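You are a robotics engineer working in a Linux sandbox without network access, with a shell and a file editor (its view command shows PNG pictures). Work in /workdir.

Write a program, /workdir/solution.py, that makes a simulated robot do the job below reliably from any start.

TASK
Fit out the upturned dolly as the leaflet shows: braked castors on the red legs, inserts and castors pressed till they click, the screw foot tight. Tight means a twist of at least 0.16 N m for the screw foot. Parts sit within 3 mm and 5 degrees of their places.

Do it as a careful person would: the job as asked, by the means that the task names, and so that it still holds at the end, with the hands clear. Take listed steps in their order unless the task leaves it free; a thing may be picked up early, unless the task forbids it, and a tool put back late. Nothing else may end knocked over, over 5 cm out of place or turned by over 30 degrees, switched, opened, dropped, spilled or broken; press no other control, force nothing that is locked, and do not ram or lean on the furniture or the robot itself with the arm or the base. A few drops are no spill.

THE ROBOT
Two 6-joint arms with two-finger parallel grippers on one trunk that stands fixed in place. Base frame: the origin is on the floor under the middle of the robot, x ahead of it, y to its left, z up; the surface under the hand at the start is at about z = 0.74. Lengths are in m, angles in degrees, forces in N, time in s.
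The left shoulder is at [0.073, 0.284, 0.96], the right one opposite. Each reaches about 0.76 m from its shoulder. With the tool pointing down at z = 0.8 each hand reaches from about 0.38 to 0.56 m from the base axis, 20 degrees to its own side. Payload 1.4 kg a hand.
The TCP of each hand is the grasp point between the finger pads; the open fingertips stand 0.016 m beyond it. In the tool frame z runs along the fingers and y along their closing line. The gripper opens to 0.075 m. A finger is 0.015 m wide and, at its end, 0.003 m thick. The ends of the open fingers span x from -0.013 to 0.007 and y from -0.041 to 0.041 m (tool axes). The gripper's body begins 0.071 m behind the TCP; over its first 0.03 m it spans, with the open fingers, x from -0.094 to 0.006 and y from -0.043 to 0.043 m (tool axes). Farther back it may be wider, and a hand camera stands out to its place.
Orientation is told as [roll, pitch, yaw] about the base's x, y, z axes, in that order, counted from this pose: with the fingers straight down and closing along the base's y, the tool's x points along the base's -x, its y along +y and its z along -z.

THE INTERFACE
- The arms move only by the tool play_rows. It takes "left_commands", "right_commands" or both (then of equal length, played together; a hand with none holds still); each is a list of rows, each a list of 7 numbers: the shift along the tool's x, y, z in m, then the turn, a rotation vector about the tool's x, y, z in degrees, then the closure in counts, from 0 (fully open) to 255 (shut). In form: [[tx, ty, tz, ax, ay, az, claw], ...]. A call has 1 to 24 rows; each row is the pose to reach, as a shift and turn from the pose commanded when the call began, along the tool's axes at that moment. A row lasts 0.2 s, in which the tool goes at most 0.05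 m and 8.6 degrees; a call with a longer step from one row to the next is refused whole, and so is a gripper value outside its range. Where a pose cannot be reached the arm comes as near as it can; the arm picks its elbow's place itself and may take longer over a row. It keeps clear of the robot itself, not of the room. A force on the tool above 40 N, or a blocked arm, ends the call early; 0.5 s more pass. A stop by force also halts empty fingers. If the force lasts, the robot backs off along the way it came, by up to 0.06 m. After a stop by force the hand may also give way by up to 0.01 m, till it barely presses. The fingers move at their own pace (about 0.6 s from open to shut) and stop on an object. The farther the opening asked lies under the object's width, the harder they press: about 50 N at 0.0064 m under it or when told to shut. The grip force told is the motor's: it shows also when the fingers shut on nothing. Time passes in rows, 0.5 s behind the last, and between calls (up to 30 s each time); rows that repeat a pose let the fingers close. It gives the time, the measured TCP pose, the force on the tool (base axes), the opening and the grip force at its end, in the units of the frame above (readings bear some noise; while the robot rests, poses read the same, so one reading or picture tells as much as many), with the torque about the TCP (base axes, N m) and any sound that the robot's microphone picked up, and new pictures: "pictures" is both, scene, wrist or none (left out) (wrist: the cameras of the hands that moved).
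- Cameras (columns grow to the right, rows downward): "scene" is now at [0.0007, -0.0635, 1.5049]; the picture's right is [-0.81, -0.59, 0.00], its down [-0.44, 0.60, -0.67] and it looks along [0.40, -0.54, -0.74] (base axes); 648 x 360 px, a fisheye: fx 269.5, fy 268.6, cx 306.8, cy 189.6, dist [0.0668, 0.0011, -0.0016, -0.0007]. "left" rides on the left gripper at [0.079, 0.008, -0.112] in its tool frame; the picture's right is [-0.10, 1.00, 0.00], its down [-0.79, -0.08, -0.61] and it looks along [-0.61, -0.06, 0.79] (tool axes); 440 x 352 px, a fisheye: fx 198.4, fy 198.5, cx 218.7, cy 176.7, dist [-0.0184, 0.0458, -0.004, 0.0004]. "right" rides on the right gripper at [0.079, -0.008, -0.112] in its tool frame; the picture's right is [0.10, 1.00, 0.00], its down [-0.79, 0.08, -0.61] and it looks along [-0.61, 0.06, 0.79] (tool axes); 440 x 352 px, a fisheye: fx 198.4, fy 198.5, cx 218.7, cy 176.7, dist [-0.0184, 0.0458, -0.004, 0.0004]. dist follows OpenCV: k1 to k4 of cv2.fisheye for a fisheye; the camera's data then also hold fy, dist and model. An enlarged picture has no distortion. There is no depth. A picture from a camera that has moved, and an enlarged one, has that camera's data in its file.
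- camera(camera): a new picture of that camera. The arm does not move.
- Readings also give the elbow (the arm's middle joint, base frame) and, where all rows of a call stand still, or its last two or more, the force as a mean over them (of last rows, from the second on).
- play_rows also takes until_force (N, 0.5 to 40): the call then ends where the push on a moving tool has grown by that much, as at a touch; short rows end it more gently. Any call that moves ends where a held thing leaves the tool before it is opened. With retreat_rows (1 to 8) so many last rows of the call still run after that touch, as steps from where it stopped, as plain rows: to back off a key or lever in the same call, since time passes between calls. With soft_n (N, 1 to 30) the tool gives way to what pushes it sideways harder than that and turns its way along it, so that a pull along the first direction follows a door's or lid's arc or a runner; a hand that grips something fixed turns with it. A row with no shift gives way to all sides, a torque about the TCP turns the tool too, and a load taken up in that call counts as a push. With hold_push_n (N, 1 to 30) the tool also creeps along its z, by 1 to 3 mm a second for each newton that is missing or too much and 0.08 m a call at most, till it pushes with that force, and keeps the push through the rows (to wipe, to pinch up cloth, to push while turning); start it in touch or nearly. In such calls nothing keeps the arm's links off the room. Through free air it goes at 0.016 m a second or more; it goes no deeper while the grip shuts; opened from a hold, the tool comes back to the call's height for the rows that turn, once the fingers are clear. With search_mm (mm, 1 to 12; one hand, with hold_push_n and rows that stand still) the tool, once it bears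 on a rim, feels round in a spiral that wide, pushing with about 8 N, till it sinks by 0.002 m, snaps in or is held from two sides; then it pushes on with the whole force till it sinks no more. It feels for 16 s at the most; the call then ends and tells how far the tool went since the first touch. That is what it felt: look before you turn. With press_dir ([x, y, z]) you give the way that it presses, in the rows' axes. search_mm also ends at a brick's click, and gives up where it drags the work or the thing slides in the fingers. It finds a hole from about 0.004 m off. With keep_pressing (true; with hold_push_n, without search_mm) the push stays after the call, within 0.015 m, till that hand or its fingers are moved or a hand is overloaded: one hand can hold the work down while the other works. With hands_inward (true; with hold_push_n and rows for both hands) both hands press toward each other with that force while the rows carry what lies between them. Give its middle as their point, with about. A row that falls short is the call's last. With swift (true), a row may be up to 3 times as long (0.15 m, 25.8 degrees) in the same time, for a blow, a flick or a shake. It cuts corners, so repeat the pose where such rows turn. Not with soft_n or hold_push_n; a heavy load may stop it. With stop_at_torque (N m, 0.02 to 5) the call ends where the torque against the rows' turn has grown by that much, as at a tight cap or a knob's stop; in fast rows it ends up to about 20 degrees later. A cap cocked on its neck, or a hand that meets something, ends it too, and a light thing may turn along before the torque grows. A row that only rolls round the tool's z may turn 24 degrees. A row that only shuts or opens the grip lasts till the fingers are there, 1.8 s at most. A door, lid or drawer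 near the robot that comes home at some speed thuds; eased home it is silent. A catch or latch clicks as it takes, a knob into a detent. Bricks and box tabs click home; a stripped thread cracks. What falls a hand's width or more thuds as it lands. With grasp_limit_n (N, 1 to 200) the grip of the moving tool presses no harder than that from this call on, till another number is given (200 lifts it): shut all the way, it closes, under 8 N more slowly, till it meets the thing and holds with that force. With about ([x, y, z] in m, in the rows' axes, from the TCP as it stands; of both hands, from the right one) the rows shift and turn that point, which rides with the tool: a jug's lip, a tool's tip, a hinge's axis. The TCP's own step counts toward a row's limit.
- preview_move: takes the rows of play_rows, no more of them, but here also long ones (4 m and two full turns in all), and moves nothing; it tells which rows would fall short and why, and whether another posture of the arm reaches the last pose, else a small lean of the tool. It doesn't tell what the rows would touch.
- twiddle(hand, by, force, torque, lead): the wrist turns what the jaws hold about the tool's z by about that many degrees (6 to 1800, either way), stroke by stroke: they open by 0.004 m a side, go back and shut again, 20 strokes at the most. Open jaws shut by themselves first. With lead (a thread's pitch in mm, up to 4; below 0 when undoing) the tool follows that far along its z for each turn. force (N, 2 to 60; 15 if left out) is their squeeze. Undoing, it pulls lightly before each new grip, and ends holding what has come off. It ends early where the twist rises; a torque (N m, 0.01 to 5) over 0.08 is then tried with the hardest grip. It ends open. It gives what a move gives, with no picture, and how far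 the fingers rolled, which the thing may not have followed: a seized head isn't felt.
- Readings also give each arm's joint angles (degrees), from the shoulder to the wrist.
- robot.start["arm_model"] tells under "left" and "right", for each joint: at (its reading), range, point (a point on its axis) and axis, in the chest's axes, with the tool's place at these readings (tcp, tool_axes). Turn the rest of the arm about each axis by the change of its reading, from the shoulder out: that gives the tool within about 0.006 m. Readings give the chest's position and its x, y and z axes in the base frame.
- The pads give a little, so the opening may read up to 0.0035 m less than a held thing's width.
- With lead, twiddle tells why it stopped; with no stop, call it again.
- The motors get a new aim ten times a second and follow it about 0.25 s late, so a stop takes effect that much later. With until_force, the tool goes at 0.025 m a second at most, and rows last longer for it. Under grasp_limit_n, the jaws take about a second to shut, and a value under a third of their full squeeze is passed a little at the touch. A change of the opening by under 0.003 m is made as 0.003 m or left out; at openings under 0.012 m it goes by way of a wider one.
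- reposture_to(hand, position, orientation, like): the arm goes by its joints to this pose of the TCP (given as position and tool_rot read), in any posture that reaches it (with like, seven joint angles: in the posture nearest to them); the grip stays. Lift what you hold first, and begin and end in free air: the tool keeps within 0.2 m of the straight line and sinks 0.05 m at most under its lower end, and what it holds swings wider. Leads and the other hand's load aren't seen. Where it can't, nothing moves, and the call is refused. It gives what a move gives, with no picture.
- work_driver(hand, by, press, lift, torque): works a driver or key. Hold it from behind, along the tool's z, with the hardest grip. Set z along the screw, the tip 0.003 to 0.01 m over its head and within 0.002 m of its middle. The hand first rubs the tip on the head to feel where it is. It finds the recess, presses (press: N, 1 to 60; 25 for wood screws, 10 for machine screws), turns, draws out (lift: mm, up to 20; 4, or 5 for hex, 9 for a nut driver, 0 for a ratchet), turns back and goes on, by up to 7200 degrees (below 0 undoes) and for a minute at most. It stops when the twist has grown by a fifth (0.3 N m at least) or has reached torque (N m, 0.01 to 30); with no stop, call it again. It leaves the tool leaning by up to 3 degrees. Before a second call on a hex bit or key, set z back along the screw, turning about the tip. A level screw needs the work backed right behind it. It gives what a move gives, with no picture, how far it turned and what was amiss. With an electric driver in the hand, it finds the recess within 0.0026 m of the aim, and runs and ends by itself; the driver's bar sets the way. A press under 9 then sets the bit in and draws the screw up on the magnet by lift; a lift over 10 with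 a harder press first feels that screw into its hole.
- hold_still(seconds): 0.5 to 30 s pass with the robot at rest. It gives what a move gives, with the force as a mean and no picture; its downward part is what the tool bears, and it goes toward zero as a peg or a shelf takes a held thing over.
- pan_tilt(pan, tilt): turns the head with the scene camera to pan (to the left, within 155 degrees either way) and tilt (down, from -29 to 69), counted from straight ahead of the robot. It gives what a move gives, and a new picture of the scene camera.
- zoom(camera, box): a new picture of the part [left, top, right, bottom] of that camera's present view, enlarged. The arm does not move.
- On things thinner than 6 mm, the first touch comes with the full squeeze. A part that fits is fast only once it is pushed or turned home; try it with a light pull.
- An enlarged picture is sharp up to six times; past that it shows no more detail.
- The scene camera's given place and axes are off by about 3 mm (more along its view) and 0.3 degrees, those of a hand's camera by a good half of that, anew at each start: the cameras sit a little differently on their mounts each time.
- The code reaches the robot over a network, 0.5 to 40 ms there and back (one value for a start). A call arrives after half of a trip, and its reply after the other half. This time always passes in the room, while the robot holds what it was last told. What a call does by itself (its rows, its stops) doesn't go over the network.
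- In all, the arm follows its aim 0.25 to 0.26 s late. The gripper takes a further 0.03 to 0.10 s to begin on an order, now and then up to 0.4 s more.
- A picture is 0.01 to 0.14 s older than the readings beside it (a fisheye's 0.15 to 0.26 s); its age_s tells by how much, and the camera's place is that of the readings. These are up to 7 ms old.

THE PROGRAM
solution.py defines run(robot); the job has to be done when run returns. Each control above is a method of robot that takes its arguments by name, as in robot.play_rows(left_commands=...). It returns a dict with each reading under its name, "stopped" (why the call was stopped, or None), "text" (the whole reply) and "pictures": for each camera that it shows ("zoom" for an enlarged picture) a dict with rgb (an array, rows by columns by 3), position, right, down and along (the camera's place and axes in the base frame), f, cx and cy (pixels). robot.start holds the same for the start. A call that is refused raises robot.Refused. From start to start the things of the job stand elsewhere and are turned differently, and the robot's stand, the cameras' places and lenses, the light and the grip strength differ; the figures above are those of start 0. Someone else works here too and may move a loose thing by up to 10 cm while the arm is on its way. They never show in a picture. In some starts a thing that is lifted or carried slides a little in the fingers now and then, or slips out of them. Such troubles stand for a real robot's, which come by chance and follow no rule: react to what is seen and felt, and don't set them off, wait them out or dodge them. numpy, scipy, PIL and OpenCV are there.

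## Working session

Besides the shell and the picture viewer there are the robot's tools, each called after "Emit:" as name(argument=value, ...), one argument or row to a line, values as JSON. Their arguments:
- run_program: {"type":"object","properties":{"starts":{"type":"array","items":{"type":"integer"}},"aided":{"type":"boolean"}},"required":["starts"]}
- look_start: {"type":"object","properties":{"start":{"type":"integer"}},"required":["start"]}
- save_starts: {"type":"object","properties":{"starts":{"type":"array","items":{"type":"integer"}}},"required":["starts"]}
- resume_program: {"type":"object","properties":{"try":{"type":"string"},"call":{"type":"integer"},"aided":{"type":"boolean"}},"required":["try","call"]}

Start 0 reads:
time: 0.0
left_position: [0.2719, -0.0197, 0.9657]
left_tool_rot: [-0.5, 0.0, -0.1]
left_ft_force: [0.7, 0.5, -0.1]
left_ft_torque: [-0.02, 0.02, 0.0]
left_width: 0.075
left_finger_force: 0.1
left_joint angles: [51.2, 31.1, 0.0, 68.1, 80.4, 89.7, 51.0]
left_elbow: [0.1579, 0.1779, 1.186]
right_position: [0.1573, -0.5465, 1.0031]
right_tool_rot: [-0.6, 0.1, 0.0]
right_ft_force: [0.4, 0.0, 0.6]
right_ft_torque: [0.0, 0.01, 0.01]
right_width: 0.075
right_finger_force: 0.1
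right_joint angles: [-59.9, 2.3, 0.0, 97.0, 80.2, 90.4, -59.9]
right_elbow: [0.075, -0.3259, 1.2239]
chest position: [-0.0002, 0.0002, 0.96]
chest axes: [[1.0, 0.0, 0.0], [0.0, 1.0, 0.0], [0.0, 0.0, 1.0]]
head pan, tilt: [-53.7, 48.0]
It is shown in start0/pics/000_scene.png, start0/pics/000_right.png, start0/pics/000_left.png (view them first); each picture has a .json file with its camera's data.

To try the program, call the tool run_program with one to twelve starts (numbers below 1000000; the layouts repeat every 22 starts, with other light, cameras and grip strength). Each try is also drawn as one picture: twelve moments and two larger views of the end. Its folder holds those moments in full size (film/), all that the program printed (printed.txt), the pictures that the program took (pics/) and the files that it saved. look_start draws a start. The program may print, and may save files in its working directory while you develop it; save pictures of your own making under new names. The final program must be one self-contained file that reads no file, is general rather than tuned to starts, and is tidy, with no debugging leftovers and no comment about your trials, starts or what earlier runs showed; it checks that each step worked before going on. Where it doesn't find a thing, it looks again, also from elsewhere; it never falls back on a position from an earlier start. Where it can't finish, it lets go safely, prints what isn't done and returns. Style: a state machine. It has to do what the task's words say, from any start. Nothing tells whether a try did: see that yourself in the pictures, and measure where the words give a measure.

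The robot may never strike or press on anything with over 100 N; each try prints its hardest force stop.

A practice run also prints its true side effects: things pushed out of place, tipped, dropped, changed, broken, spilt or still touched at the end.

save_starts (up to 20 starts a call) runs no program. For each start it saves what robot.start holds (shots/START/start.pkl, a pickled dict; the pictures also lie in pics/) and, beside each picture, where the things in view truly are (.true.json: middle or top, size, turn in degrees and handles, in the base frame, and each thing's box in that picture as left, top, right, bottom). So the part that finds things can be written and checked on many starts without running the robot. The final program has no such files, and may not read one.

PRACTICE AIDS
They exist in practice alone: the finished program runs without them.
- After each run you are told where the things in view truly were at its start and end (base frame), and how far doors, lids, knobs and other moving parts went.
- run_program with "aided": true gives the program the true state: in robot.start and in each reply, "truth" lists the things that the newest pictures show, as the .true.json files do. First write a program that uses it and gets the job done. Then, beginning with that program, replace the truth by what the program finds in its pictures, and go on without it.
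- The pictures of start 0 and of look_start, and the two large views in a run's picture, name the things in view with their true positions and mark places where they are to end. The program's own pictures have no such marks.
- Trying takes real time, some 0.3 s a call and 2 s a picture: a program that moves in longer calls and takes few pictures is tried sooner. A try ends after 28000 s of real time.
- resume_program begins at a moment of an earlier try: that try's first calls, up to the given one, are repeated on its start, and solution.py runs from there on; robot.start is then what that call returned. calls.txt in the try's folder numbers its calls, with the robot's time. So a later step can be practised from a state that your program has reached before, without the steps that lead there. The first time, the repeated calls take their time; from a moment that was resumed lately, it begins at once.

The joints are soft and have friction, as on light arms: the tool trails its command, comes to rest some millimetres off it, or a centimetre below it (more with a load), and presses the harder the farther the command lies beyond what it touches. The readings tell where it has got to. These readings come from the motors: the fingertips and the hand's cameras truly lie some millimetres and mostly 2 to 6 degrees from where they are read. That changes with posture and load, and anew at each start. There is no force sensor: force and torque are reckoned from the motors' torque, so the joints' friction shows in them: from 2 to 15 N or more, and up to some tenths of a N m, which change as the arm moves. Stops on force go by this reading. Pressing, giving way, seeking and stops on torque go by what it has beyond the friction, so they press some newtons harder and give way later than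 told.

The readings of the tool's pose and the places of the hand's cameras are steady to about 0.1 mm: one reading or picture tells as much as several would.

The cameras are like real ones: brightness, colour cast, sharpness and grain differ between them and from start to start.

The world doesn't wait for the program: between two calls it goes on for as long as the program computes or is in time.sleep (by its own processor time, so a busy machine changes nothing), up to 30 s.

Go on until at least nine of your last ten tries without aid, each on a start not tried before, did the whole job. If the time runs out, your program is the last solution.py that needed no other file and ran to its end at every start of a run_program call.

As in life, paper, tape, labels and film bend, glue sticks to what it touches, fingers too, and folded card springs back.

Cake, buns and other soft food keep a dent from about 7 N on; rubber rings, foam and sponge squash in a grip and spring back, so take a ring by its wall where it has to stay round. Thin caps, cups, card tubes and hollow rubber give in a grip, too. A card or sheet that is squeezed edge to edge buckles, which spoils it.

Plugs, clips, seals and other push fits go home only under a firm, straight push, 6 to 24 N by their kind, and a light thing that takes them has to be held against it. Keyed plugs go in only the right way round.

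```bash
cd /workdir; ls -laR . | head -50; cat start0/pics/*.json; nproc; free -g; python3 -V; pip list 2>/dev/null
```

```text
.:
total 16
drwxr-xr-x  4 agent agent 4096 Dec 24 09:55 .
drwxr-xr-x 22 root  root  4096 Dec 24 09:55 ..
drwxr-xr-x  2 agent agent 4096 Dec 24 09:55 pics
drwxr-xr-x  3 agent agent 4096 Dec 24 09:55 start0

./pics:
total 8
drwxr-xr-x 2 agent agent 4096 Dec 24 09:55 .
drwxr-xr-x 4 agent agent 4096 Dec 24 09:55 ..

./start0:
total 12
drwxr-xr-x 3 agent agent 4096 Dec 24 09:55 .
drwxr-xr-x 4 agent agent 4096 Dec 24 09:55 ..
drwxr-xr-x 2 agent agent 4096 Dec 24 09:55 pics

./start0/pics:
total 768
drwxr-xr-x 2 agent agent   4096 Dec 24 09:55 .
drwxr-xr-x 3 agent agent   4096 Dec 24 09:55 ..
-rw-r--r-- 1 agent agent    274 Jan  1  1970 000_left.json
-rw-r--r-- 1 agent agent 226593 Jan  1  1970 000_left.png
-rw-r--r-- 1 agent agent    275 Jan  1  1970 000_right.json
-rw-r--r-- 1 agent agent 221643 Jan  1  1970 000_right.png
-rw-r--r-- 1 agent agent    276 Jan  1  1970 000_scene.json
-rw-r--r-- 1 agent agent 307414 Jan  1  1970 000_scene.png
{"position": [0.1926, -0.0106, 1.078], "right": [0.0983, 0.9951, -0.0087], "down": [0.7867, -0.0723, 0.6131], "along": [0.6095, -0.0672, -0.79], "f": 198.4, "cx": 218.7, "cy": 176.7, "fy": 198.5, "dist": [-0.0184, 0.0458, -0.004, 0.0004], "model": "fisheye", "age_s": 0.178}{"position": [0.0782, -0.5528, 1.1158], "right": [-0.0987, 0.9951, -0.0116], "down": [0.7874, 0.0852, 0.6104], "along": [0.6084, 0.0511, -0.792], "f": 198.4, "cx": 218.7, "cy": 176.7, "fy": 198.5, "dist": [-0.0184, 0.0458, -0.004, 0.0004], "model": "fisheye", "age_s": 0.181}{"position": [0.0007, -0.0635, 1.5049], "right": [-0.8059, -0.5921, 0.0], "down": [-0.4399, 0.5988, -0.6693], "along": [0.3963, -0.5394, -0.743], "f": 269.5, "cx": 306.8, "cy":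 189.6, "fy": 268.6, "dist": [0.0668, 0.0011, -0.0016, -0.0007], "model": "fisheye", "age_s": 0.244}2
               total        used        free      shared  buff/cache   available
Mem:               3           0           3           0           0           3
Swap:              0           0           0
Python 3.13.15
```

View /workdir/start0/pics/000_scene.png

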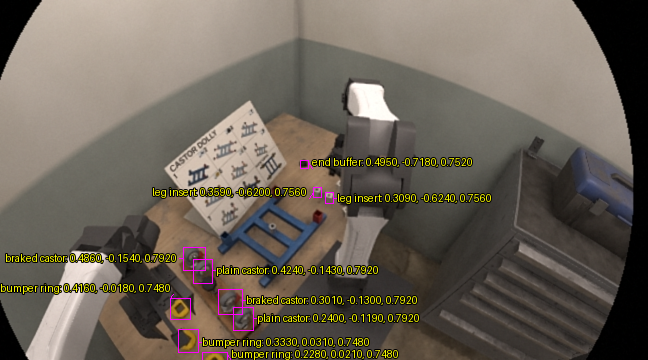

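View /workdir/start0/pics/000_right.png

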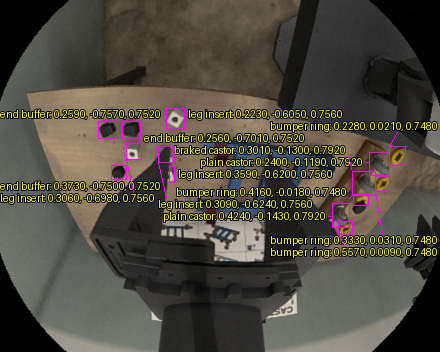

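View /workdir/start0/pics/000_left.png

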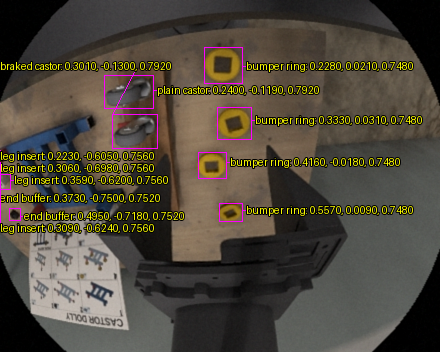

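Emit:
save_starts(
  starts=[0,1,2,3,4,5,6,7,8,9,10,11,12,13,14,15,16,17,18,19],
)

```text
shots/0: start.pkl, pics/000_scene.true.json, pics/000_right.true.json, pics/000_left.true.json
shots/1: start.pkl, pics/000_scene.true.json, pics/000_right.true.json, pics/000_left.true.json
shots/2: start.pkl, pics/000_scene.true.json, pics/000_right.true.json, pics/000_left.true.json
shots/3: start.pkl, pics/000_scene.true.json, pics/000_right.true.json, pics/000_left.true.json
shots/4: start.pkl, pics/000_scene.true.json, pics/000_right.true.json, pics/000_left.true.json
shots/5: start.pkl, pics/000_scene.true.json, pics/000_right.true.json, pics/000_left.true.json
shots/6: start.pkl, pics/000_scene.true.json, pics/000_right.true.json, pics/000_left.true.json
shots/7: start.pkl, pics/000_scene.true.json, pics/000_right.true.json, pics/000_left.true.json
shots/8: start.pkl, pics/000_scene.true.json, pics/000_right.true.json, pics/000_left.true.json
shots/9: start.pkl, pics/000_scene.true.json, pics/000_right.true.json, pics/000_left.true.json
shots/10: start.pkl, pics/000_scene.true.json, pics/000_right.true.json, pics/000_left.true.json
shots/11: start.pkl, pics/000_scene.true.json, pics/000_right.true.json, pics/000_left.true.json
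shots/12: start.pkl, pics/000_scene.true.json, pics/000_right.true.json, pics/000_left.true.json
shots/13: start.pkl, pics/000_scene.true.json, pics/000_right.true.json, pics/000_left.true.json
shots/14: start.pkl, pics/000_scene.true.json, pics/000_right.true.json, pics/000_left.true.json
shots/15: start.pkl, pics/000_scene.true.json, pics/000_right.true.json, pics/000_left.true.json
shots/16: start.pkl, pics/000_scene.true.json, pics/000_right.true.json, pics/000_left.true.json
shots/17: start.pkl, pics/000_scene.true.json, pics/000_right.true.json, pics/000_left.true.json
shots/18: start.pkl, pics/000_scene.true.json, pics/000_right.true.json, pics/000_left.true.json
shots/19: start.pkl, pics/000_scene.true.json, pics/000_right.true.json, pics/000_left.true.json
```

Emit:
look_start(
  start=1,
)

```text
time: 0.0
left_position: [0.3172, 0.3481, 0.9659]
left_tool_rot: [0.6, -0.1, 0.3]
left_ft_force: [0.7, -0.5, 0.4]
left_ft_torque: [0.03, 0.0, 0.03]
left_width: 0.0751
left_finger_force: 0.1
left_joint angles: [-8.8, 7.1, 0.0, 100.3, 72.5, 90.5, -8.5]
left_elbow: [0.112, 0.3079, 1.222]
right_position: [0.1581, -0.5396, 0.964]
right_tool_rot: [-0.6, 0.2, -0.1]
right_ft_force: [-0.3, 0.4, 0.4]
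right_ft_torque: [-0.01, -0.01, 0.01]
right_width: 0.0751
right_finger_force: 0.0
right_joint angles: [-59.0, 1.2, 0.0, 107.1, 71.4, 90.5, -59.0]
right_elbow: [0.073, -0.3221, 1.2241]
chest position: [-0.0, 0.0001, 0.96]
chest axes: [[1.0, 0.0, 0.0], [0.0, 1.0, 0.0], [0.0, 0.0, 1.0]]
head pan, tilt: [-47.1, 68.8]
pictures: runs/002_start1/pics/000_scene.png, runs/002_start1/pics/000_right.png, runs/002_start1/pics/000_left.png
```

```bash
cd /workdir; ls -R shots/0 runs; cat shots/0/pics/000_scene.true.json; echo; cat shots/0/pics/000_right.true.json; python3 -c "
import pickle
d=pickle.load(open('shots/0/start.pkl','rb'))
for k,v in d.items():
    if k=='pictures':
        for c,p in v.items():
            print(c,{a:(b if a!='rgb' else b.shape) for a,b in p.items()})
    else: print(k,v)
"; python3 -c "
import numpy, scipy, cv2, PIL
print(numpy.__version__, scipy.__version__, cv2.__version__, PIL.__version__)"; python3 -c "import matplotlib"; python3 -c "import mujoco"; python3 -c "import torch"; python3 -c "import sklearn"; which gcc g++ cc
```

```text
runs:
002_start1

runs/002_start1:
pics

runs/002_start1/pics:
000_left.json
000_left.png
000_right.json
000_right.png
000_scene.json
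000_scene.png

shots/0:
pics
start.pkl

shots/0/pics:
000_left.json
000_left.png
000_left.true.json
000_right.json
000_right.png
000_right.true.json
000_scene.json
000_scene.png
000_scene.true.json
{"time_s": 0.0, "things": [{"name": "end buffer", "centre": [0.256, -0.701, 0.752], "size": [0.03, 0.025, 0.025], "yaw": -86.0, "tilt": 0, "foot_top_z": [0.74, 0.765]}, {"name": "bumper ring", "centre": [0.228, 0.021, 0.748], "size": [0.056, 0.056, 0.016], "yaw": -99.0, "tilt": 0, "foot_top_z": [0.74, 0.756], "box": [202, 352, 227, 375]}, {"name": "end buffer", "centre": [0.259, -0.757, 0.752], "size": [0.03, 0.025, 0.025], "yaw": 106.0, "tilt": 0, "foot_top_z": [0.74, 0.765]}, {"name": "bumper ring", "centre": [0.333, 0.031, 0.748], "size": [0.056, 0.056, 0.016], "yaw": -79.0, "tilt": 0, "foot_top_z": [0.74, 0.756], "box": [178, 329, 198, 352]}, {"name": "end buffer", "centre": [0.373, -0.75, 0.752], "size": [0.03, 0.025, 0.025], "yaw": -70.0, "tilt": 0, "foot_top_z": [0.74, 0.765]}, {"name": "bumper ring", "centre": [0.416, -0.018, 0.748], "size": [0.056, 0.056, 0.016], "yaw": -94.0, "tilt": 0, "foot_top_z": [0.74, 0.756], "box": [170, 298, 190, 319]}, {"name": "end buffer", "centre": [0.495, -0.718, 0.752], "size": [0.03, 0.025, 0.025], "yaw": 65.0, "tilt": 0, "foot_top_z": [0.74, 0.765], "box": [300, 160, 308, 168]}, {"name": "bumper ring", "centre": [0.557, 0.009, 0.748], "size": [0.056, 0.056, 0.016], "yaw": -68.0, "tilt": 0, "foot_top_z": [0.74, 0.756]}, {"name": "leg insert", "centre": [0.306, -0.698, 0.756], "size": [0.025, 0.025, 0.032], "yaw": -91.0, "tilt": 0, "foot_top_z": [0.74, 0.772]}, {"name": "plain castor", "centre": [0.24, -0.119, 0.792], "size": [0.057, 0.036, 0.089], "yaw": -97.0, "tilt": 0, "foot_top_z": [0.748, 0.837], "box": [233, 307, 253, 330]}, {"name":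 "leg insert", "centre": [0.223, -0.605, 0.756], "size": [0.025, 0.025, 0.032], "yaw": -118.0, "tilt": 0, "foot_top_z": [0.74, 0.772]}, {"name": "plain castor", "centre": [0.424, -0.143, 0.792], "size": [0.057, 0.036, 0.089], "yaw": -97.0, "tilt": 0, "foot_top_z": [0.748, 0.837], "box": [193, 259, 212, 283]}, {"name": "leg insert", "centre": [0.359, -0.62, 0.756], "size": [0.025, 0.025, 0.032], "yaw": -74.0, "tilt": 0, "foot_top_z": [0.74, 0.772], "box": [313, 187, 321, 197]}, {"name": "braked castor", "centre": [0.301, -0.13, 0.792], "size": [0.064, 0.036, 0.089], "yaw": -97.0, "tilt": 0, "foot_top_z": [0.748, 0.837], "box": [218, 289, 242, 314]}, {"name": "leg insert", "centre": [0.309, -0.624, 0.756], "size": [0.025, 0.025, 0.032], "yaw": -70.0, "tilt": 0, "foot_top_z": [0.74, 0.772], "box": [325, 192, 333, 203]}, {"name": "braked castor", "centre": [0.486, -0.154, 0.792], "size": [0.064, 0.036, 0.089], "yaw": -97.0, "tilt": 0, "foot_top_z": [0.748, 0.837], "box": [183, 247, 205, 270]}]}
{"time_s": 0.0, "things": [{"name": "end buffer", "centre": [0.256, -0.701, 0.752], "size": [0.03, 0.025, 0.025], "yaw": -86.0, "tilt": 0, "foot_top_z": [0.74, 0.765], "box": [122, 121, 140, 138]}, {"name": "bumper ring", "centre": [0.228, 0.021, 0.748], "size": [0.056, 0.056, 0.016], "yaw": -99.0, "tilt": 0, "foot_top_z": [0.74, 0.756], "box": [389, 146, 405, 165]}, {"name": "end buffer", "centre": [0.259, -0.757, 0.752], "size": [0.03, 0.025, 0.025], "yaw": 106.0, "tilt": 0, "foot_top_z": [0.74, 0.765], "box": [98, 121, 117, 138]}, {"name": "bumper ring", "centre": [0.333, 0.031, 0.748], "size": [0.056, 0.056, 0.016], "yaw": -79.0, "tilt": 0, "foot_top_z": [0.74, 0.756], "box": [375, 176, 389, 191]}, {"name": "end buffer", "centre": [0.373, -0.75, 0.752], "size": [0.03, 0.025, 0.025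], "yaw": -70.0, "tilt": 0, "foot_top_z": [0.74, 0.765], "box": [111, 165, 126, 179]}, {"name": "bumper ring", "centre": [0.416, -0.018, 0.748], "size": [0.056, 0.056, 0.016], "yaw": -94.0, "tilt": 0, "foot_top_z": [0.74, 0.756], "box": [353, 194, 368, 205]}, {"name": "end buffer", "centre": [0.495, -0.718, 0.752], "size": [0.03, 0.025, 0.025], "yaw": 65.0, "tilt": 0, "foot_top_z": [0.74, 0.765]}, {"name": "bumper ring", "centre": [0.557, 0.009, 0.748], "size": [0.056, 0.056, 0.016], "yaw": -68.0, "tilt": 0, "foot_top_z": [0.74, 0.756], "box": [338, 221, 352, 234]}, {"name": "leg insert", "centre": [0.306, -0.698, 0.756], "size": [0.025, 0.025, 0.032], "yaw": -91.0, "tilt": 0, "foot_top_z": [0.74, 0.772], "box": [126, 143, 141, 159]}, {"name": "plain castor", "centre": [0.24, -0.119, 0.792], "size": [0.057, 0.036, 0.089], "yaw": -97.0, "tilt": 0, "foot_top_z": [0.748, 0.837], "box": [369, 152, 389, 175]}, {"name": "leg insert", "centre": [0.223, -0.605, 0.756], "size": [0.025, 0.025, 0.032], "yaw": -118.0, "tilt": 0, "foot_top_z": [0.74, 0.772], "box": [166, 108, 184, 129]}, {"name": "plain castor", "centre": [0.424, -0.143, 0.792], "size": [0.057, 0.036, 0.089], "yaw": -97.0, "tilt": 0, "foot_top_z": [0.748, 0.837], "box": [332, 203, 349, 227]}, {"name": "leg insert", "centre": [0.359, -0.62, 0.756], "size": [0.025, 0.025, 0.032], "yaw": -74.0, "tilt": 0, "foot_top_z": [0.74, 0.772], "box": [169, 166, 174, 182]}, {"name": "braked castor", "centre": [0.301, -0.13, 0.792], "size": [0.064, 0.036, 0.089], "yaw": -97.0, "tilt": 0, "foot_top_z": [0.748, 0.837], "box": [352, 171, 375, 195]}, {"name": "leg insert", "centre": [0.309, -0.624, 0.756], "size": [0.025, 0.025, 0.032], "yaw": -70.0, "tilt": 0, "foot_top_z": [0.74, 0.772], "box": [158, 146, 174, 162]}, {"name": "braked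 castor", "centre": [0.486, -0.154, 0.792], "size": [0.064, 0.036, 0.089], "yaw": -97.0, "tilt": 0, "foot_top_z": [0.748, 0.837]}]}stopped None
text time: 0.0
left_position: [0.2719, -0.0197, 0.9657]
left_tool_rot: [-0.5, 0.0, -0.1]
left_ft_force: [0.7, 0.5, -0.1]
left_ft_torque: [-0.02, 0.02, 0.0]
left_width: 0.075
left_finger_force: 0.1
left_joint angles: [51.2, 31.1, 0.0, 68.1, 80.4, 89.7, 51.0]
left_elbow: [0.1579, 0.1779, 1.186]
right_position: [0.1573, -0.5465, 1.0031]
right_tool_rot: [-0.6, 0.1, 0.0]
right_ft_force: [0.4, 0.0, 0.6]
right_ft_torque: [0.0, 0.01, 0.01]
right_width: 0.075
right_finger_force: 0.1
right_joint angles: [-59.9, 2.3, 0.0, 97.0, 80.2, 90.4, -59.9]
right_elbow: [0.075, -0.3259, 1.2239]
chest position: [-0.0002, 0.0002, 0.96]
chest axes: [[1.0, 0.0, 0.0], [0.0, 1.0, 0.0], [0.0, 0.0, 1.0]]
head pan, tilt: [-53.7, 48.0]
time 0.0
left_position [0.2719, -0.0197, 0.9657]
left_tool_rot [-0.5, 0.0, -0.1]
left_ft_force [0.7, 0.5, -0.1]
left_ft_torque [-0.02, 0.02, 0.0]
left_width 0.075
left_finger_force 0.1
left_joint angles [51.2, 31.1, 0.0, 68.1, 80.4, 89.7, 51.0]
left_elbow [0.1579, 0.1779, 1.186]
right_position [0.1573, -0.5465, 1.0031]
right_tool_rot [-0.6, 0.1, 0.0]
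right_ft_force [0.4, 0.0, 0.6]
right_ft_torque [0.0, 0.01, 0.01]
right_width 0.075
right_finger_force 0.1
right_joint angles [-59.9, 2.3, 0.0, 97.0, 80.2, 90.4, -59.9]
right_elbow [0.075, -0.3259, 1.2239]
chest position [-0.0002, 0.0002, 0.96]
chest axes [[1.0, 0.0, 0.0], [0.0, 1.0, 0.0], [0.0, 0.0, 1.0]]
head pan, tilt [-53.7, 48.0]
scene {'position': array([ 7.0000e-04, -6.3500e-02,  1.5049e+00]), 'right': array([-0.8059, -0.5921,  0.    ]), 'down': array([-0.4399,  0.5988, -0.6693]), 'along': array([ 0.3963, -0.5394, -0.743 ]), 'f': 269.5, 'cx': 306.8, 'cy': 189.6, 'fy': 268.6, 'dist': array([ 0.0668,  0.0011, -0.0016, -0.0007]), 'model': 'fisheye', 'age_s': 0.244, 'rgb': (360, 648, 3)}
right {'position': array([ 0.0782, -0.5528,  1.1158]), 'right': array([-0.0987,  0.9951, -0.0116]), 'down': array([0.7874, 0.0852, 0.6104]), 'along': array([ 0.6084,  0.0511, -0.792 ]), 'f': 198.4, 'cx': 218.7, 'cy': 176.7, 'fy': 198.5, 'dist': array([-0.0184,  0.0458, -0.004 ,  0.0004]), 'model': 'fisheye', 'age_s': 0.181, 'rgb': (352, 440, 3)}
left {'position': array([ 0.1926, -0.0106,  1.078 ]), 'right': array([ 0.0983,  0.9951, -0.0087]), 'down': array([ 0.7867, -0.0723,  0.6131]), 'along': array([ 0.6095, -0.0672, -0.79  ]), 'f': 198.4, 'cx': 218.7, 'cy': 176.7, 'fy': 198.5, 'dist': array([-0.0184,  0.0458, -0.004 ,  0.0004]), 'model': 'fisheye', 'age_s': 0.178, 'rgb': (352, 440, 3)}
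arm_model {'left': {'at': [51.17, 31.13, 0.0, 68.09, 80.42, 89.68, 51.04], 'range': [[-148.0, 173.0], [-88.0, 118.0], [0.0, 0.0], [2.0, 175.0], [-88.0, 88.0], [2.0, 178.0], [-118.0, 118.0]], 'point': [[0.06, 0.3, -0.0409], [0.0725, 0.2844, 0.0], [0.0725, 0.2844, 0.0], [0.1581, 0.1781, 0.226], [0.3158, -0.0178, 0.246], [0.3409, -0.0489, 0.1722], [0.3161, -0.0184, 0.1367]], 'axis': [[0.0, 0.0, -1.0], [0.779, 0.6271, 0.0], [0.0, 0.0, 0.0], [0.779, 0.6271, 0.0], [0.779, 0.6271, 0.0], [0.627, -0.779, 0.0064], [0.0003, 0.0085, 1.0]], 'slides': [False, False, False, False, False, False, False], 'tcp': [0.272, -0.0194, 0.0057], 'tool_axes': [[-1.0, 0.0022, 0.0002], [0.0022, 1.0, -0.0085], [-0.0003, -0.0085, -1.0]]}, 'right': {'at': [-59.93, 2.27, 0.0, 97.02, 80.19, 90.4, -59.94], 'range': [[-148.0, 173.0], [-88.0, 118.0], [0.0, 0.0], [2.0, 175.0], [-88.0, 88.0], [2.0, 178.0], [-118.0, 118.0]], 'point': [[0.06, -0.3, -0.0409], [0.07, -0.3173, 0.0], [0.07, -0.3173, 0.0], [0.0753, -0.3264, 0.2638], [0.2013, -0.544, 0.2834], [0.2214, -0.5788, 0.2098], [0.2016, -0.545, 0.1741]], 'axis': [[0.0, 0.0, 1.0], [0.8654, 0.5011, 0.0], [0.0, 0.0, 0.0], [0.8654, 0.5011, 0.0], [0.8654, 0.5011, 0.0], [-0.501, 0.8654, -0.009], [-0.0015, -0.0113, -0.9999]], 'slides': [False, False, False, False, False, False, False], 'tcp': [0.1574, -0.5465, 0.0432], 'tool_axes': [[-1.0, -0.0001, 0.0015], [-0.0001, 0.9999, -0.0113], [-0.0015, -0.0113, -0.9999]]}}
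2.3.5 1.16.1 4.12.0 12.3.0Traceback (most recent call last):
  File "<string>", line 1, in <module>
    import matplotlib
ModuleNotFoundError: No module named 'matplotlib'
Traceback (most recent call last):
  File "<string>", line 1, in <module>
    import torch
ModuleNotFoundError: No module named 'torch'
Traceback (most recent call last):
  File "<string>", line 1, in <module>
    import sklearn
ModuleNotFoundError: No module named 'sklearn'
which: no gcc in (/usr/local/sbin:/usr/local/bin:/usr/sbin:/usr/bin:/sbin:/bin)
which: no g++ in (/usr/local/sbin:/usr/local/bin:/usr/sbin:/usr/bin:/sbin:/bin)
which: no cc in (/usr/local/sbin:/usr/local/bin:/usr/sbin:/usr/bin:/sbin:/bin)
```

View /workdir/runs/002_start1/pics/000_scene.png

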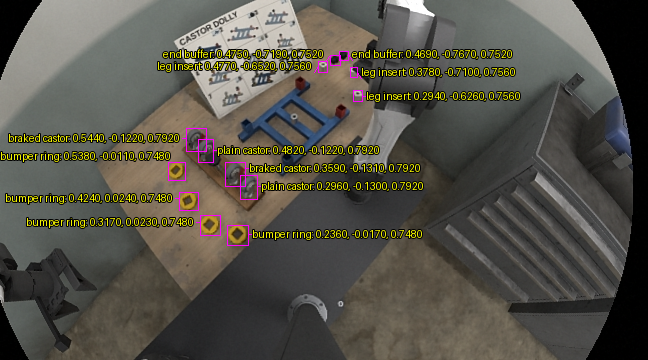

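```bash
cd /workdir; cat > solution.py <<'EOF'
import numpy as np
def run(robot):
    r = robot.pan_tilt(pan=-40, tilt=50)
    print(r['text'])
    for box in ([170,40,450,250],[200,40,330,140],[280,40,410,140],[200,110,330,210],[280,110,410,210],[220,170,400,300]):
        r = robot.zoom(camera='scene', box=box)
        p = r['pictures']['zoom']
        print({a:(b if a!='rgb' else b.shape) for a,b in p.items()})
        print(r['text'])
        print(r.keys())
EOF
python3 - <<'EOF'
from PIL import Image
ims=[Image.open(f'/workdir/shots/{i}/pics/000_scene.png') for i in range(12)]
W=Image.new('RGB',(648*3,360*4))
for i,im in enumerate(ims): W.paste(im,((i%3)*648,(i//3)*360))
W.save('/tmp/a.png')
EOF
```

```text
(no output)
```

Emit:
run_program(
  starts=[1],
  aided=true,
)

```text
start 1: the program ran to its end; ended at 1 s after 7 calls; force stops 0; side effects: none; picture: runs/003_start1/film.png
truly, at the start (base frame, m): end buffer middle [0.246, -0.753, 0.752], turned -110.0 degrees; bumper ring middle [0.236, -0.017, 0.748], turned -85.0 degrees; end buffer middle [0.301, -0.751, 0.752], turned 83.0 degrees; bumper ring middle [0.317, 0.023, 0.748], turned -83.0 degrees; end buffer middle [0.469, -0.767, 0.752], turned -92.0 degrees; bumper ring middle [0.424, 0.024, 0.748], turned -108.0 degrees; end buffer middle [0.475, -0.719, 0.752], turned 83.0 degrees; bumper ring middle [0.538, -0.011, 0.748], turned -83.0 degrees; leg insert middle [0.216, -0.692, 0.756], turned -112.0 degrees; plain castor middle [0.296, -0.13, 0.792], turned -87.0 degrees; leg insert middle [0.294, -0.626, 0.756], turned -125.0 degrees; plain castor middle [0.482, -0.122, 0.792], turned -87.0 degrees; leg insert middle [0.477, -0.652, 0.756], turned -99.0 degrees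; braked castor middle [0.359, -0.131, 0.792], turned -87.0 degrees; leg insert middle [0.378, -0.71, 0.756], turned -59.0 degrees; braked castor middle [0.544, -0.122, 0.792], turned -87.0 degrees
truly, at the end (base frame, m): end buffer middle [0.246, -0.753, 0.752], turned -110.0 degrees; bumper ring middle [0.236, -0.017, 0.748], turned -85.0 degrees; end buffer middle [0.301, -0.751, 0.752], turned 83.0 degrees; bumper ring middle [0.317, 0.023, 0.748], turned -83.0 degrees; end buffer middle [0.469, -0.767, 0.752], turned -92.0 degrees; bumper ring middle [0.424, 0.024, 0.748], turned -108.0 degrees; end buffer middle [0.475, -0.719, 0.752], turned 83.0 degrees; bumper ring middle [0.538, -0.011, 0.748], turned -83.0 degrees; leg insert middle [0.216, -0.692, 0.756], turned -112.0 degrees; plain castor middle [0.296, -0.13, 0.792], turned -87.0 degrees; leg insert middle [0.294, -0.626, 0.756], turned -125.0 degrees; plain castor middle [0.482, -0.122, 0.792], turned -87.0 degrees; leg insert middle [0.477, -0.652, 0.756], turned -99.0 degrees; braked castor middle [0.359, -0.131, 0.792], turned -87.0 degrees; leg insert middle [0.378, -0.71, 0.756], turned -59.0 degrees; braked castor middle [0.544, -0.122, 0.792], turned -87.0 degrees
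, 1.0, 0.0], [0.0, 0.0, 1.0]]
head pan, tilt: [-40.0, 50.0]
{'position': array([ 0.0129, -0.0495,  1.502 ]), 'right': array([-0.6425, -0.7662,  0.    ]), 'down': array([-0.5874,  0.4926, -0.6421]), 'along': array([ 0.492 , -0.4126, -0.7666]), 'f': 525.5, 'cx': 315.1, 'cy': 433.4, 'age_s': 0.184, 'rgb': (648, 648, 3)}
1.95 times; it has an f, cx and cy of its own
dict_keys(['stopped', 'text', '1.95 times; it has an f, cx and cy of its own', 'truth', 'pictures'])
{'position': array([ 0.0129, -0.0495,  1.502 ]), 'right': array([-0.6425, -0.7663,  0.    ]), 'down': array([-0.5874,  0.4926, -0.6422]), 'along': array([ 0.4921, -0.4126, -0.7666]), 'f': 1183.0, 'cx': 536.3, 'cy': 811.4, 'age_s': 0.181, 'rgb': (648, 648, 3)}
4.39 times; it has an f, cx and cy of its own
dict_keys(['stopped', 'text', '4.39 times; it has an f, cx and cy of its own', 'truth', 'pictures'])
{'position': array([ 0.0129, -0.0495,  1.502 ]), 'right': array([-0.6425, -0.7663,  0.    ]), 'down': array([-0.5874,  0.4925, -0.6422]), 'along': array([ 0.4921, -0.4126, -0.7666]), 'f': 1186.9, 'cx': 129.2, 'cy': 811.7, 'age_s': 0.177, 'rgb': (648, 648, 3)}
4.40 times; it has an f, cx and cy of its own
dict_keys(['stopped', 'text', '4.40 times; it has an f, cx and cy of its own', 'truth', 'pictures'])
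{'position': array([ 0.0129, -0.0495,  1.502 ]), 'right': array([-0.6425, -0.7663,  0.    ]), 'down': array([-0.5874,  0.4925, -0.6422]), 'along': array([ 0.4921, -0.4126, -0.7666]), 'f': 1264.5, 'cx': 536.0, 'cy': 474.1, 'age_s': 0.197, 'rgb': (648, 648, 3)}
4.69 times; it has an f, cx and cy of its own
dict_keys(['stopped', 'text', '4.69 times; it has an f, cx and cy of its own', 'truth', 'pictures'])
{'position': array([ 0.0129, -0.0495,  1.502 ]), 'right': array([-0.6425, -0.7663,  0.    ]), 'down': array([-0.5874,  0.4925, -0.6422]), 'along': array([ 0.4921, -0.4126, -0.7665]), 'f': 1267.9, 'cx': 129.6, 'cy': 474.2, 'age_s': 0.194, 'rgb': (648, 648, 3)}
4.70 times; it has an f, cx and cy of its own
dict_keys(['stopped', 'text', '4.70 times; it has an f, cx and cy of its own', 'truth', 'pictures'])
{'position': array([ 0.0129, -0.0495,  1.502 ]), 'right': array([-0.6425, -0.7663,  0.    ]), 'down': array([-0.5874,  0.4925, -0.6422]), 'along': array([ 0.4921, -0.4126, -0.7665]), 'f': 896.9, 'cx': 311.6, 'cy': 157.9, 'age_s': 0.181, 'rgb': (648, 648, 3)}
3.33 times; it has an f, cx and cy of its own
dict_keys(['stopped', 'text', '3.33 times; it has an f, cx and cy of its own', 'truth', 'pictures'])
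```

View /tmp/a.png

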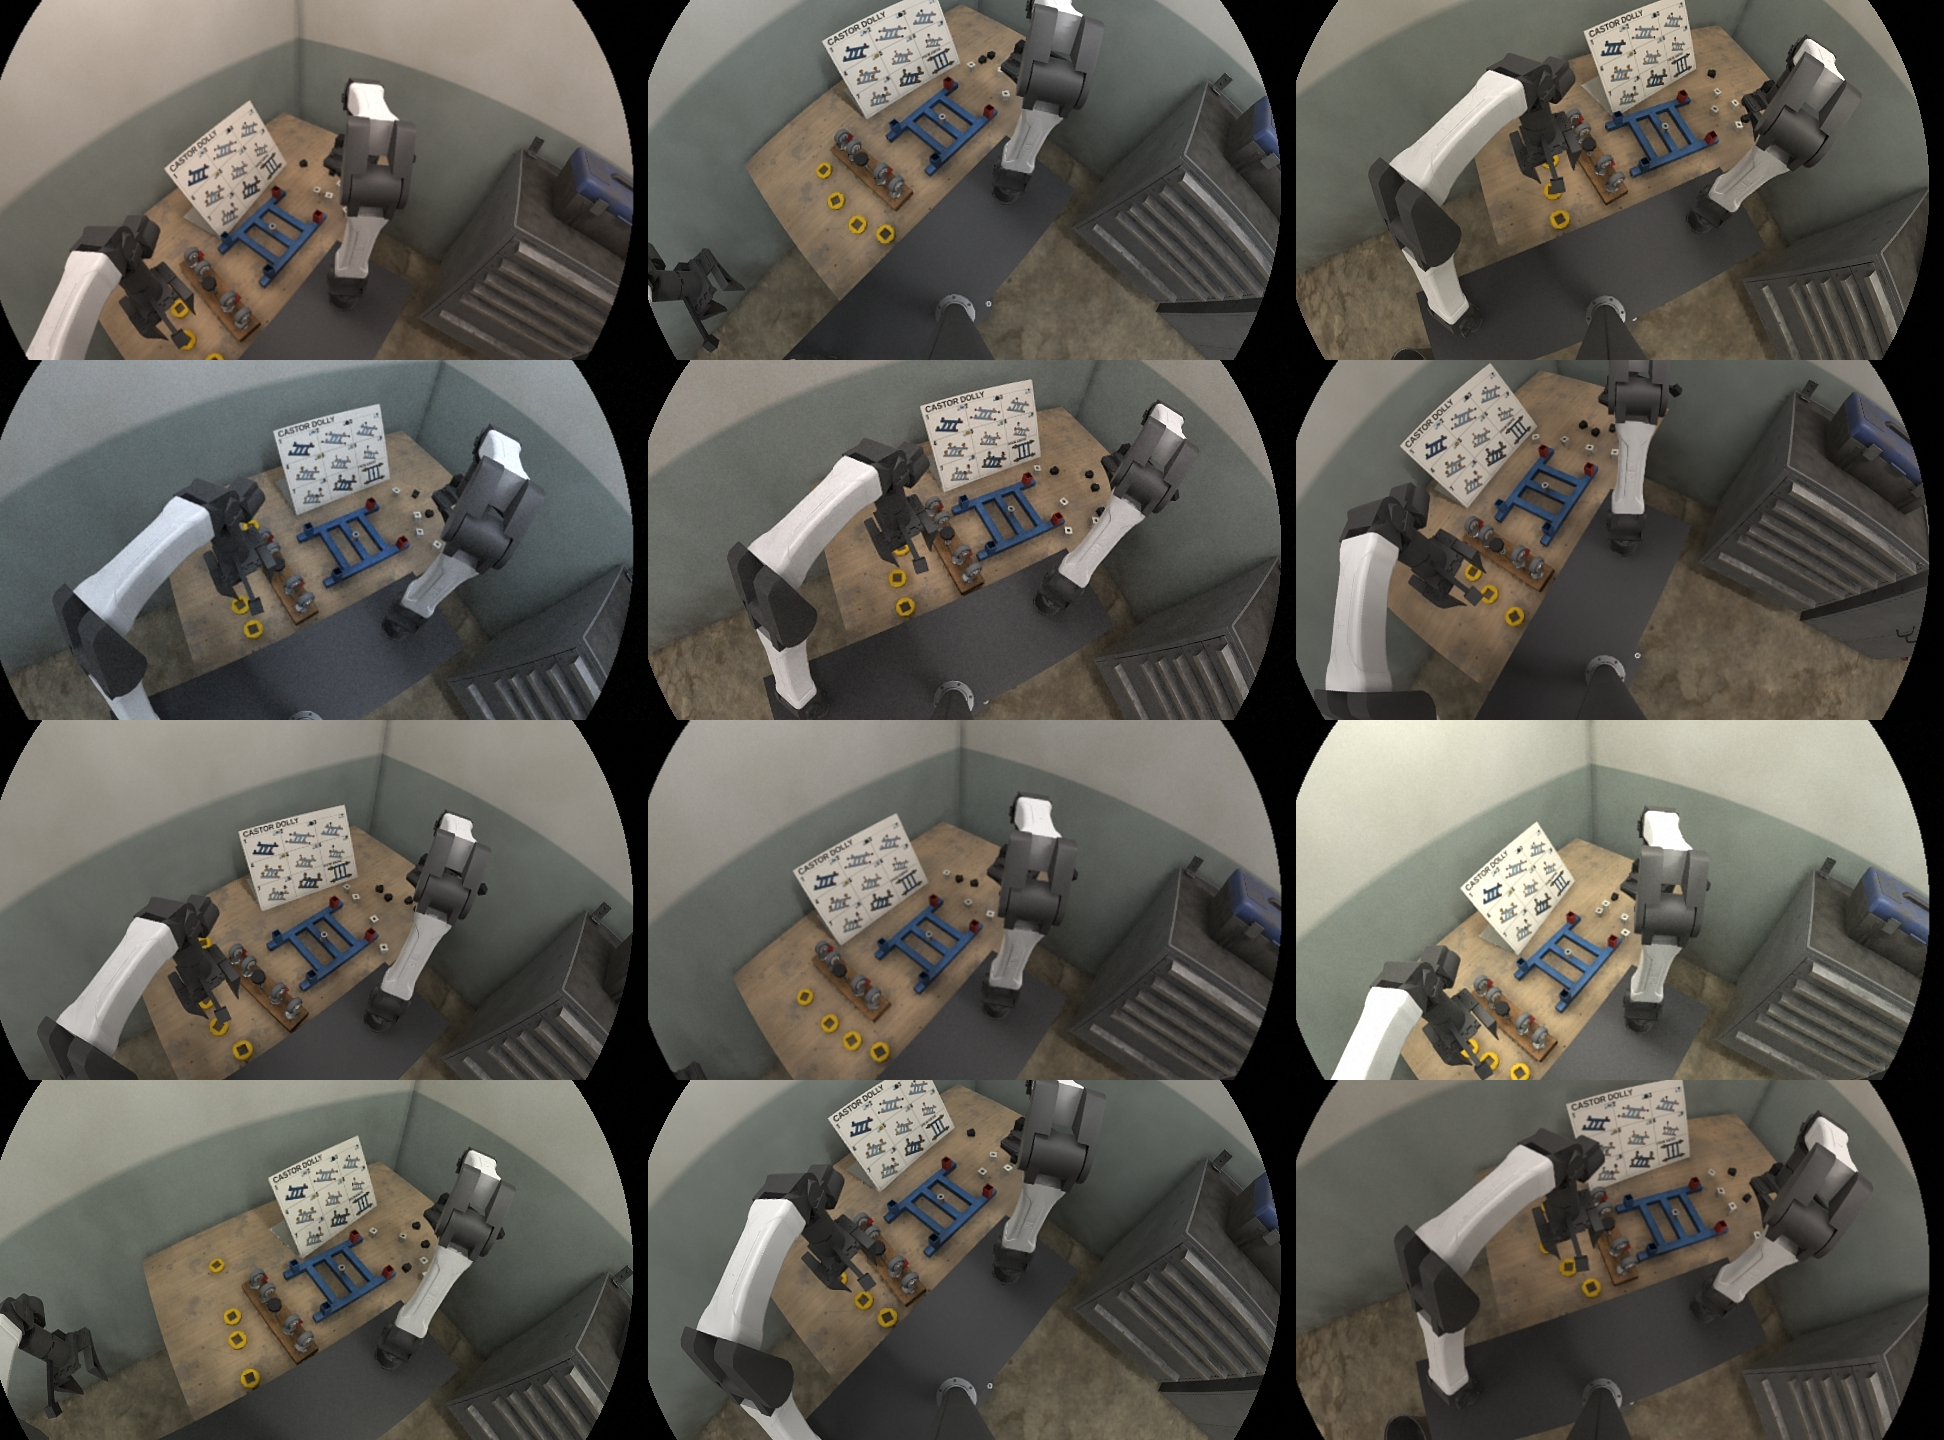

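```bash
cd /workdir; ls -R runs/003_start1; cat runs/003_start1/calls.txt; head -c 1500 runs/003_start1/printed.txt
```

```text
runs/003_start1:
calls.txt
film
film.png
pics
printed.txt
solution.py

runs/003_start1/film:
00_0s.png
01_0s.png
02_0s.png
03_1s.png
04_1s.png
05_1s.png
06_1s.png
07_1s.png
08_1s.png
09_1s.png
10_1s.png
11_1s.png

runs/003_start1/pics:
000_left.json
000_left.png
000_right.json
000_right.png
000_scene.json
000_scene.png
001_scene.json
001_scene.png
002_zoom.json
002_zoom.png
003_zoom.json
003_zoom.png
004_zoom.json
004_zoom.png
005_zoom.json
005_zoom.png
006_zoom.json
006_zoom.png
007_zoom.json
007_zoom.png
1 1.2 s pan_tilt
2 1.3 s zoom
3 1.3 s zoom
4 1.3 s zoom
5 1.3 s zoom
6 1.4 s zoom
7 1.4 s zoom
time: 1.2
left_position: [0.3172, 0.3482, 0.9659]
left_tool_rot: [0.6, -0.1, 0.4]
left_ft_force: [0.4, 0.2, -0.1]
left_ft_torque: [0.06, 0.01, -0.02]
left_width: 0.0751
left_finger_force: 0.1
left_joint angles: [-8.8, 7.1, 0.0, 100.3, 72.5, 90.6, -8.5]
left_elbow: [0.112, 0.3079, 1.222]
right_position: [0.1581, -0.5396, 0.9641]
right_tool_rot: [-0.6, 0.2, -0.1]
right_ft_force: [0.5, 0.4, -0.6]
right_ft_torque: [-0.01, 0.0, -0.04]
right_width: 0.0751
right_finger_force: 0.0
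right_joint angles: [-59.0, 1.2, 0.0, 107.1, 71.4, 90.5, -59.0]
right_elbow: [0.073, -0.3221, 1.2241]
chest position: [-0.0, 0.0001, 0.96]
chest axes: [[1.0, 0.0, 0.0], [0.0, 1.0, 0.0], [0.0, 0.0, 1.0]]
head pan, tilt: [-40.0, 50.0]
{'position': array([ 0.0129, -0.0495,  1.502 ]), 'right': array([-0.6425, -0.7662,  0.    ]), 'down': array([-0.5874,  0.4926, -0.6421]), 'along': array([ 0.492 , -0.4126, -0.7666]), 'f': 525.5, 'cx': 315.1, 'cy': 433.4, 'age_s': 0.184, 'rgb': (648, 648, 3)}
1.95 times; it has an f, cx and cy of its own
dict_keys(['stopped', 'text', '1.95 times; it has an f, cx and cy of its own', 'truth', 'pictures'])
{'position': array([ 0.0129, -0.0495,  1.502 ]), 'right': array([-0.6425, -0.7663,  0.    ]), 'down': array([-0.5874,  0.4926, -0.6422]), 'along': array([ 0.4921, -0.4126, -0.7666]), 'f': 1183.0, 'cx': 536.3, 'cy': 811.4, 'age_s': 0.181, 'rgb': (648, 648, 3)}
4.39 times; it has an f, cx and cy of its own
dict_keys(['stopped', 'text', '4.39 times; it has an f, cx and cy of its own'
```

View /workdir/runs/003_start1/pics/002_zoom.png

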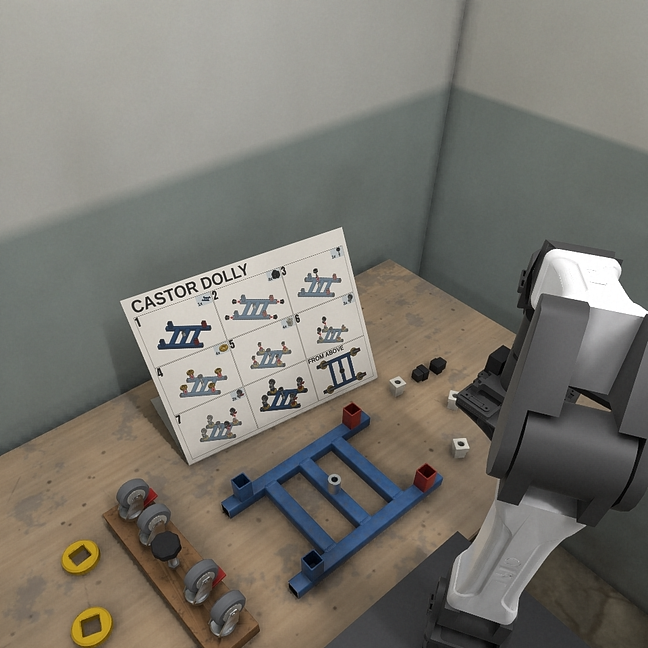

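View /workdir/runs/003_start1/film.png

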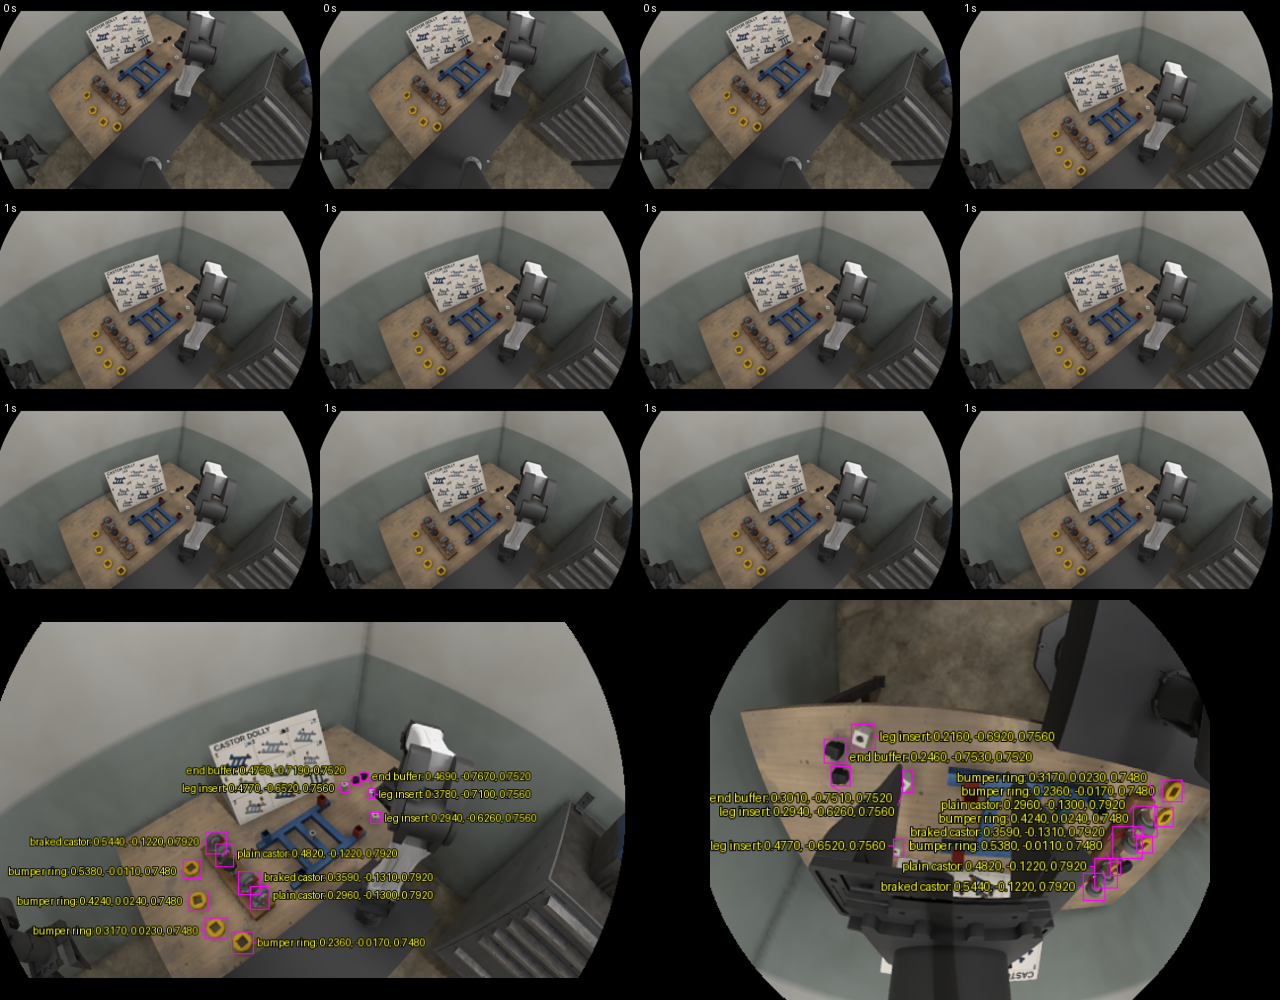

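```bash
cd /workdir; python3 - <<'EOF'
from PIL import Image
ims=[Image.open(f'/workdir/runs/003_start1/pics/00{i}_zoom.png') for i in (3,4,5,6)]
W=Image.new('RGB',(648*2,648*2))
for i,im in enumerate(ims): W.paste(im,((i%2)*648,(i//2)*648))
W.save('/tmp/a.png')
EOF
```

```text
(no output)
```

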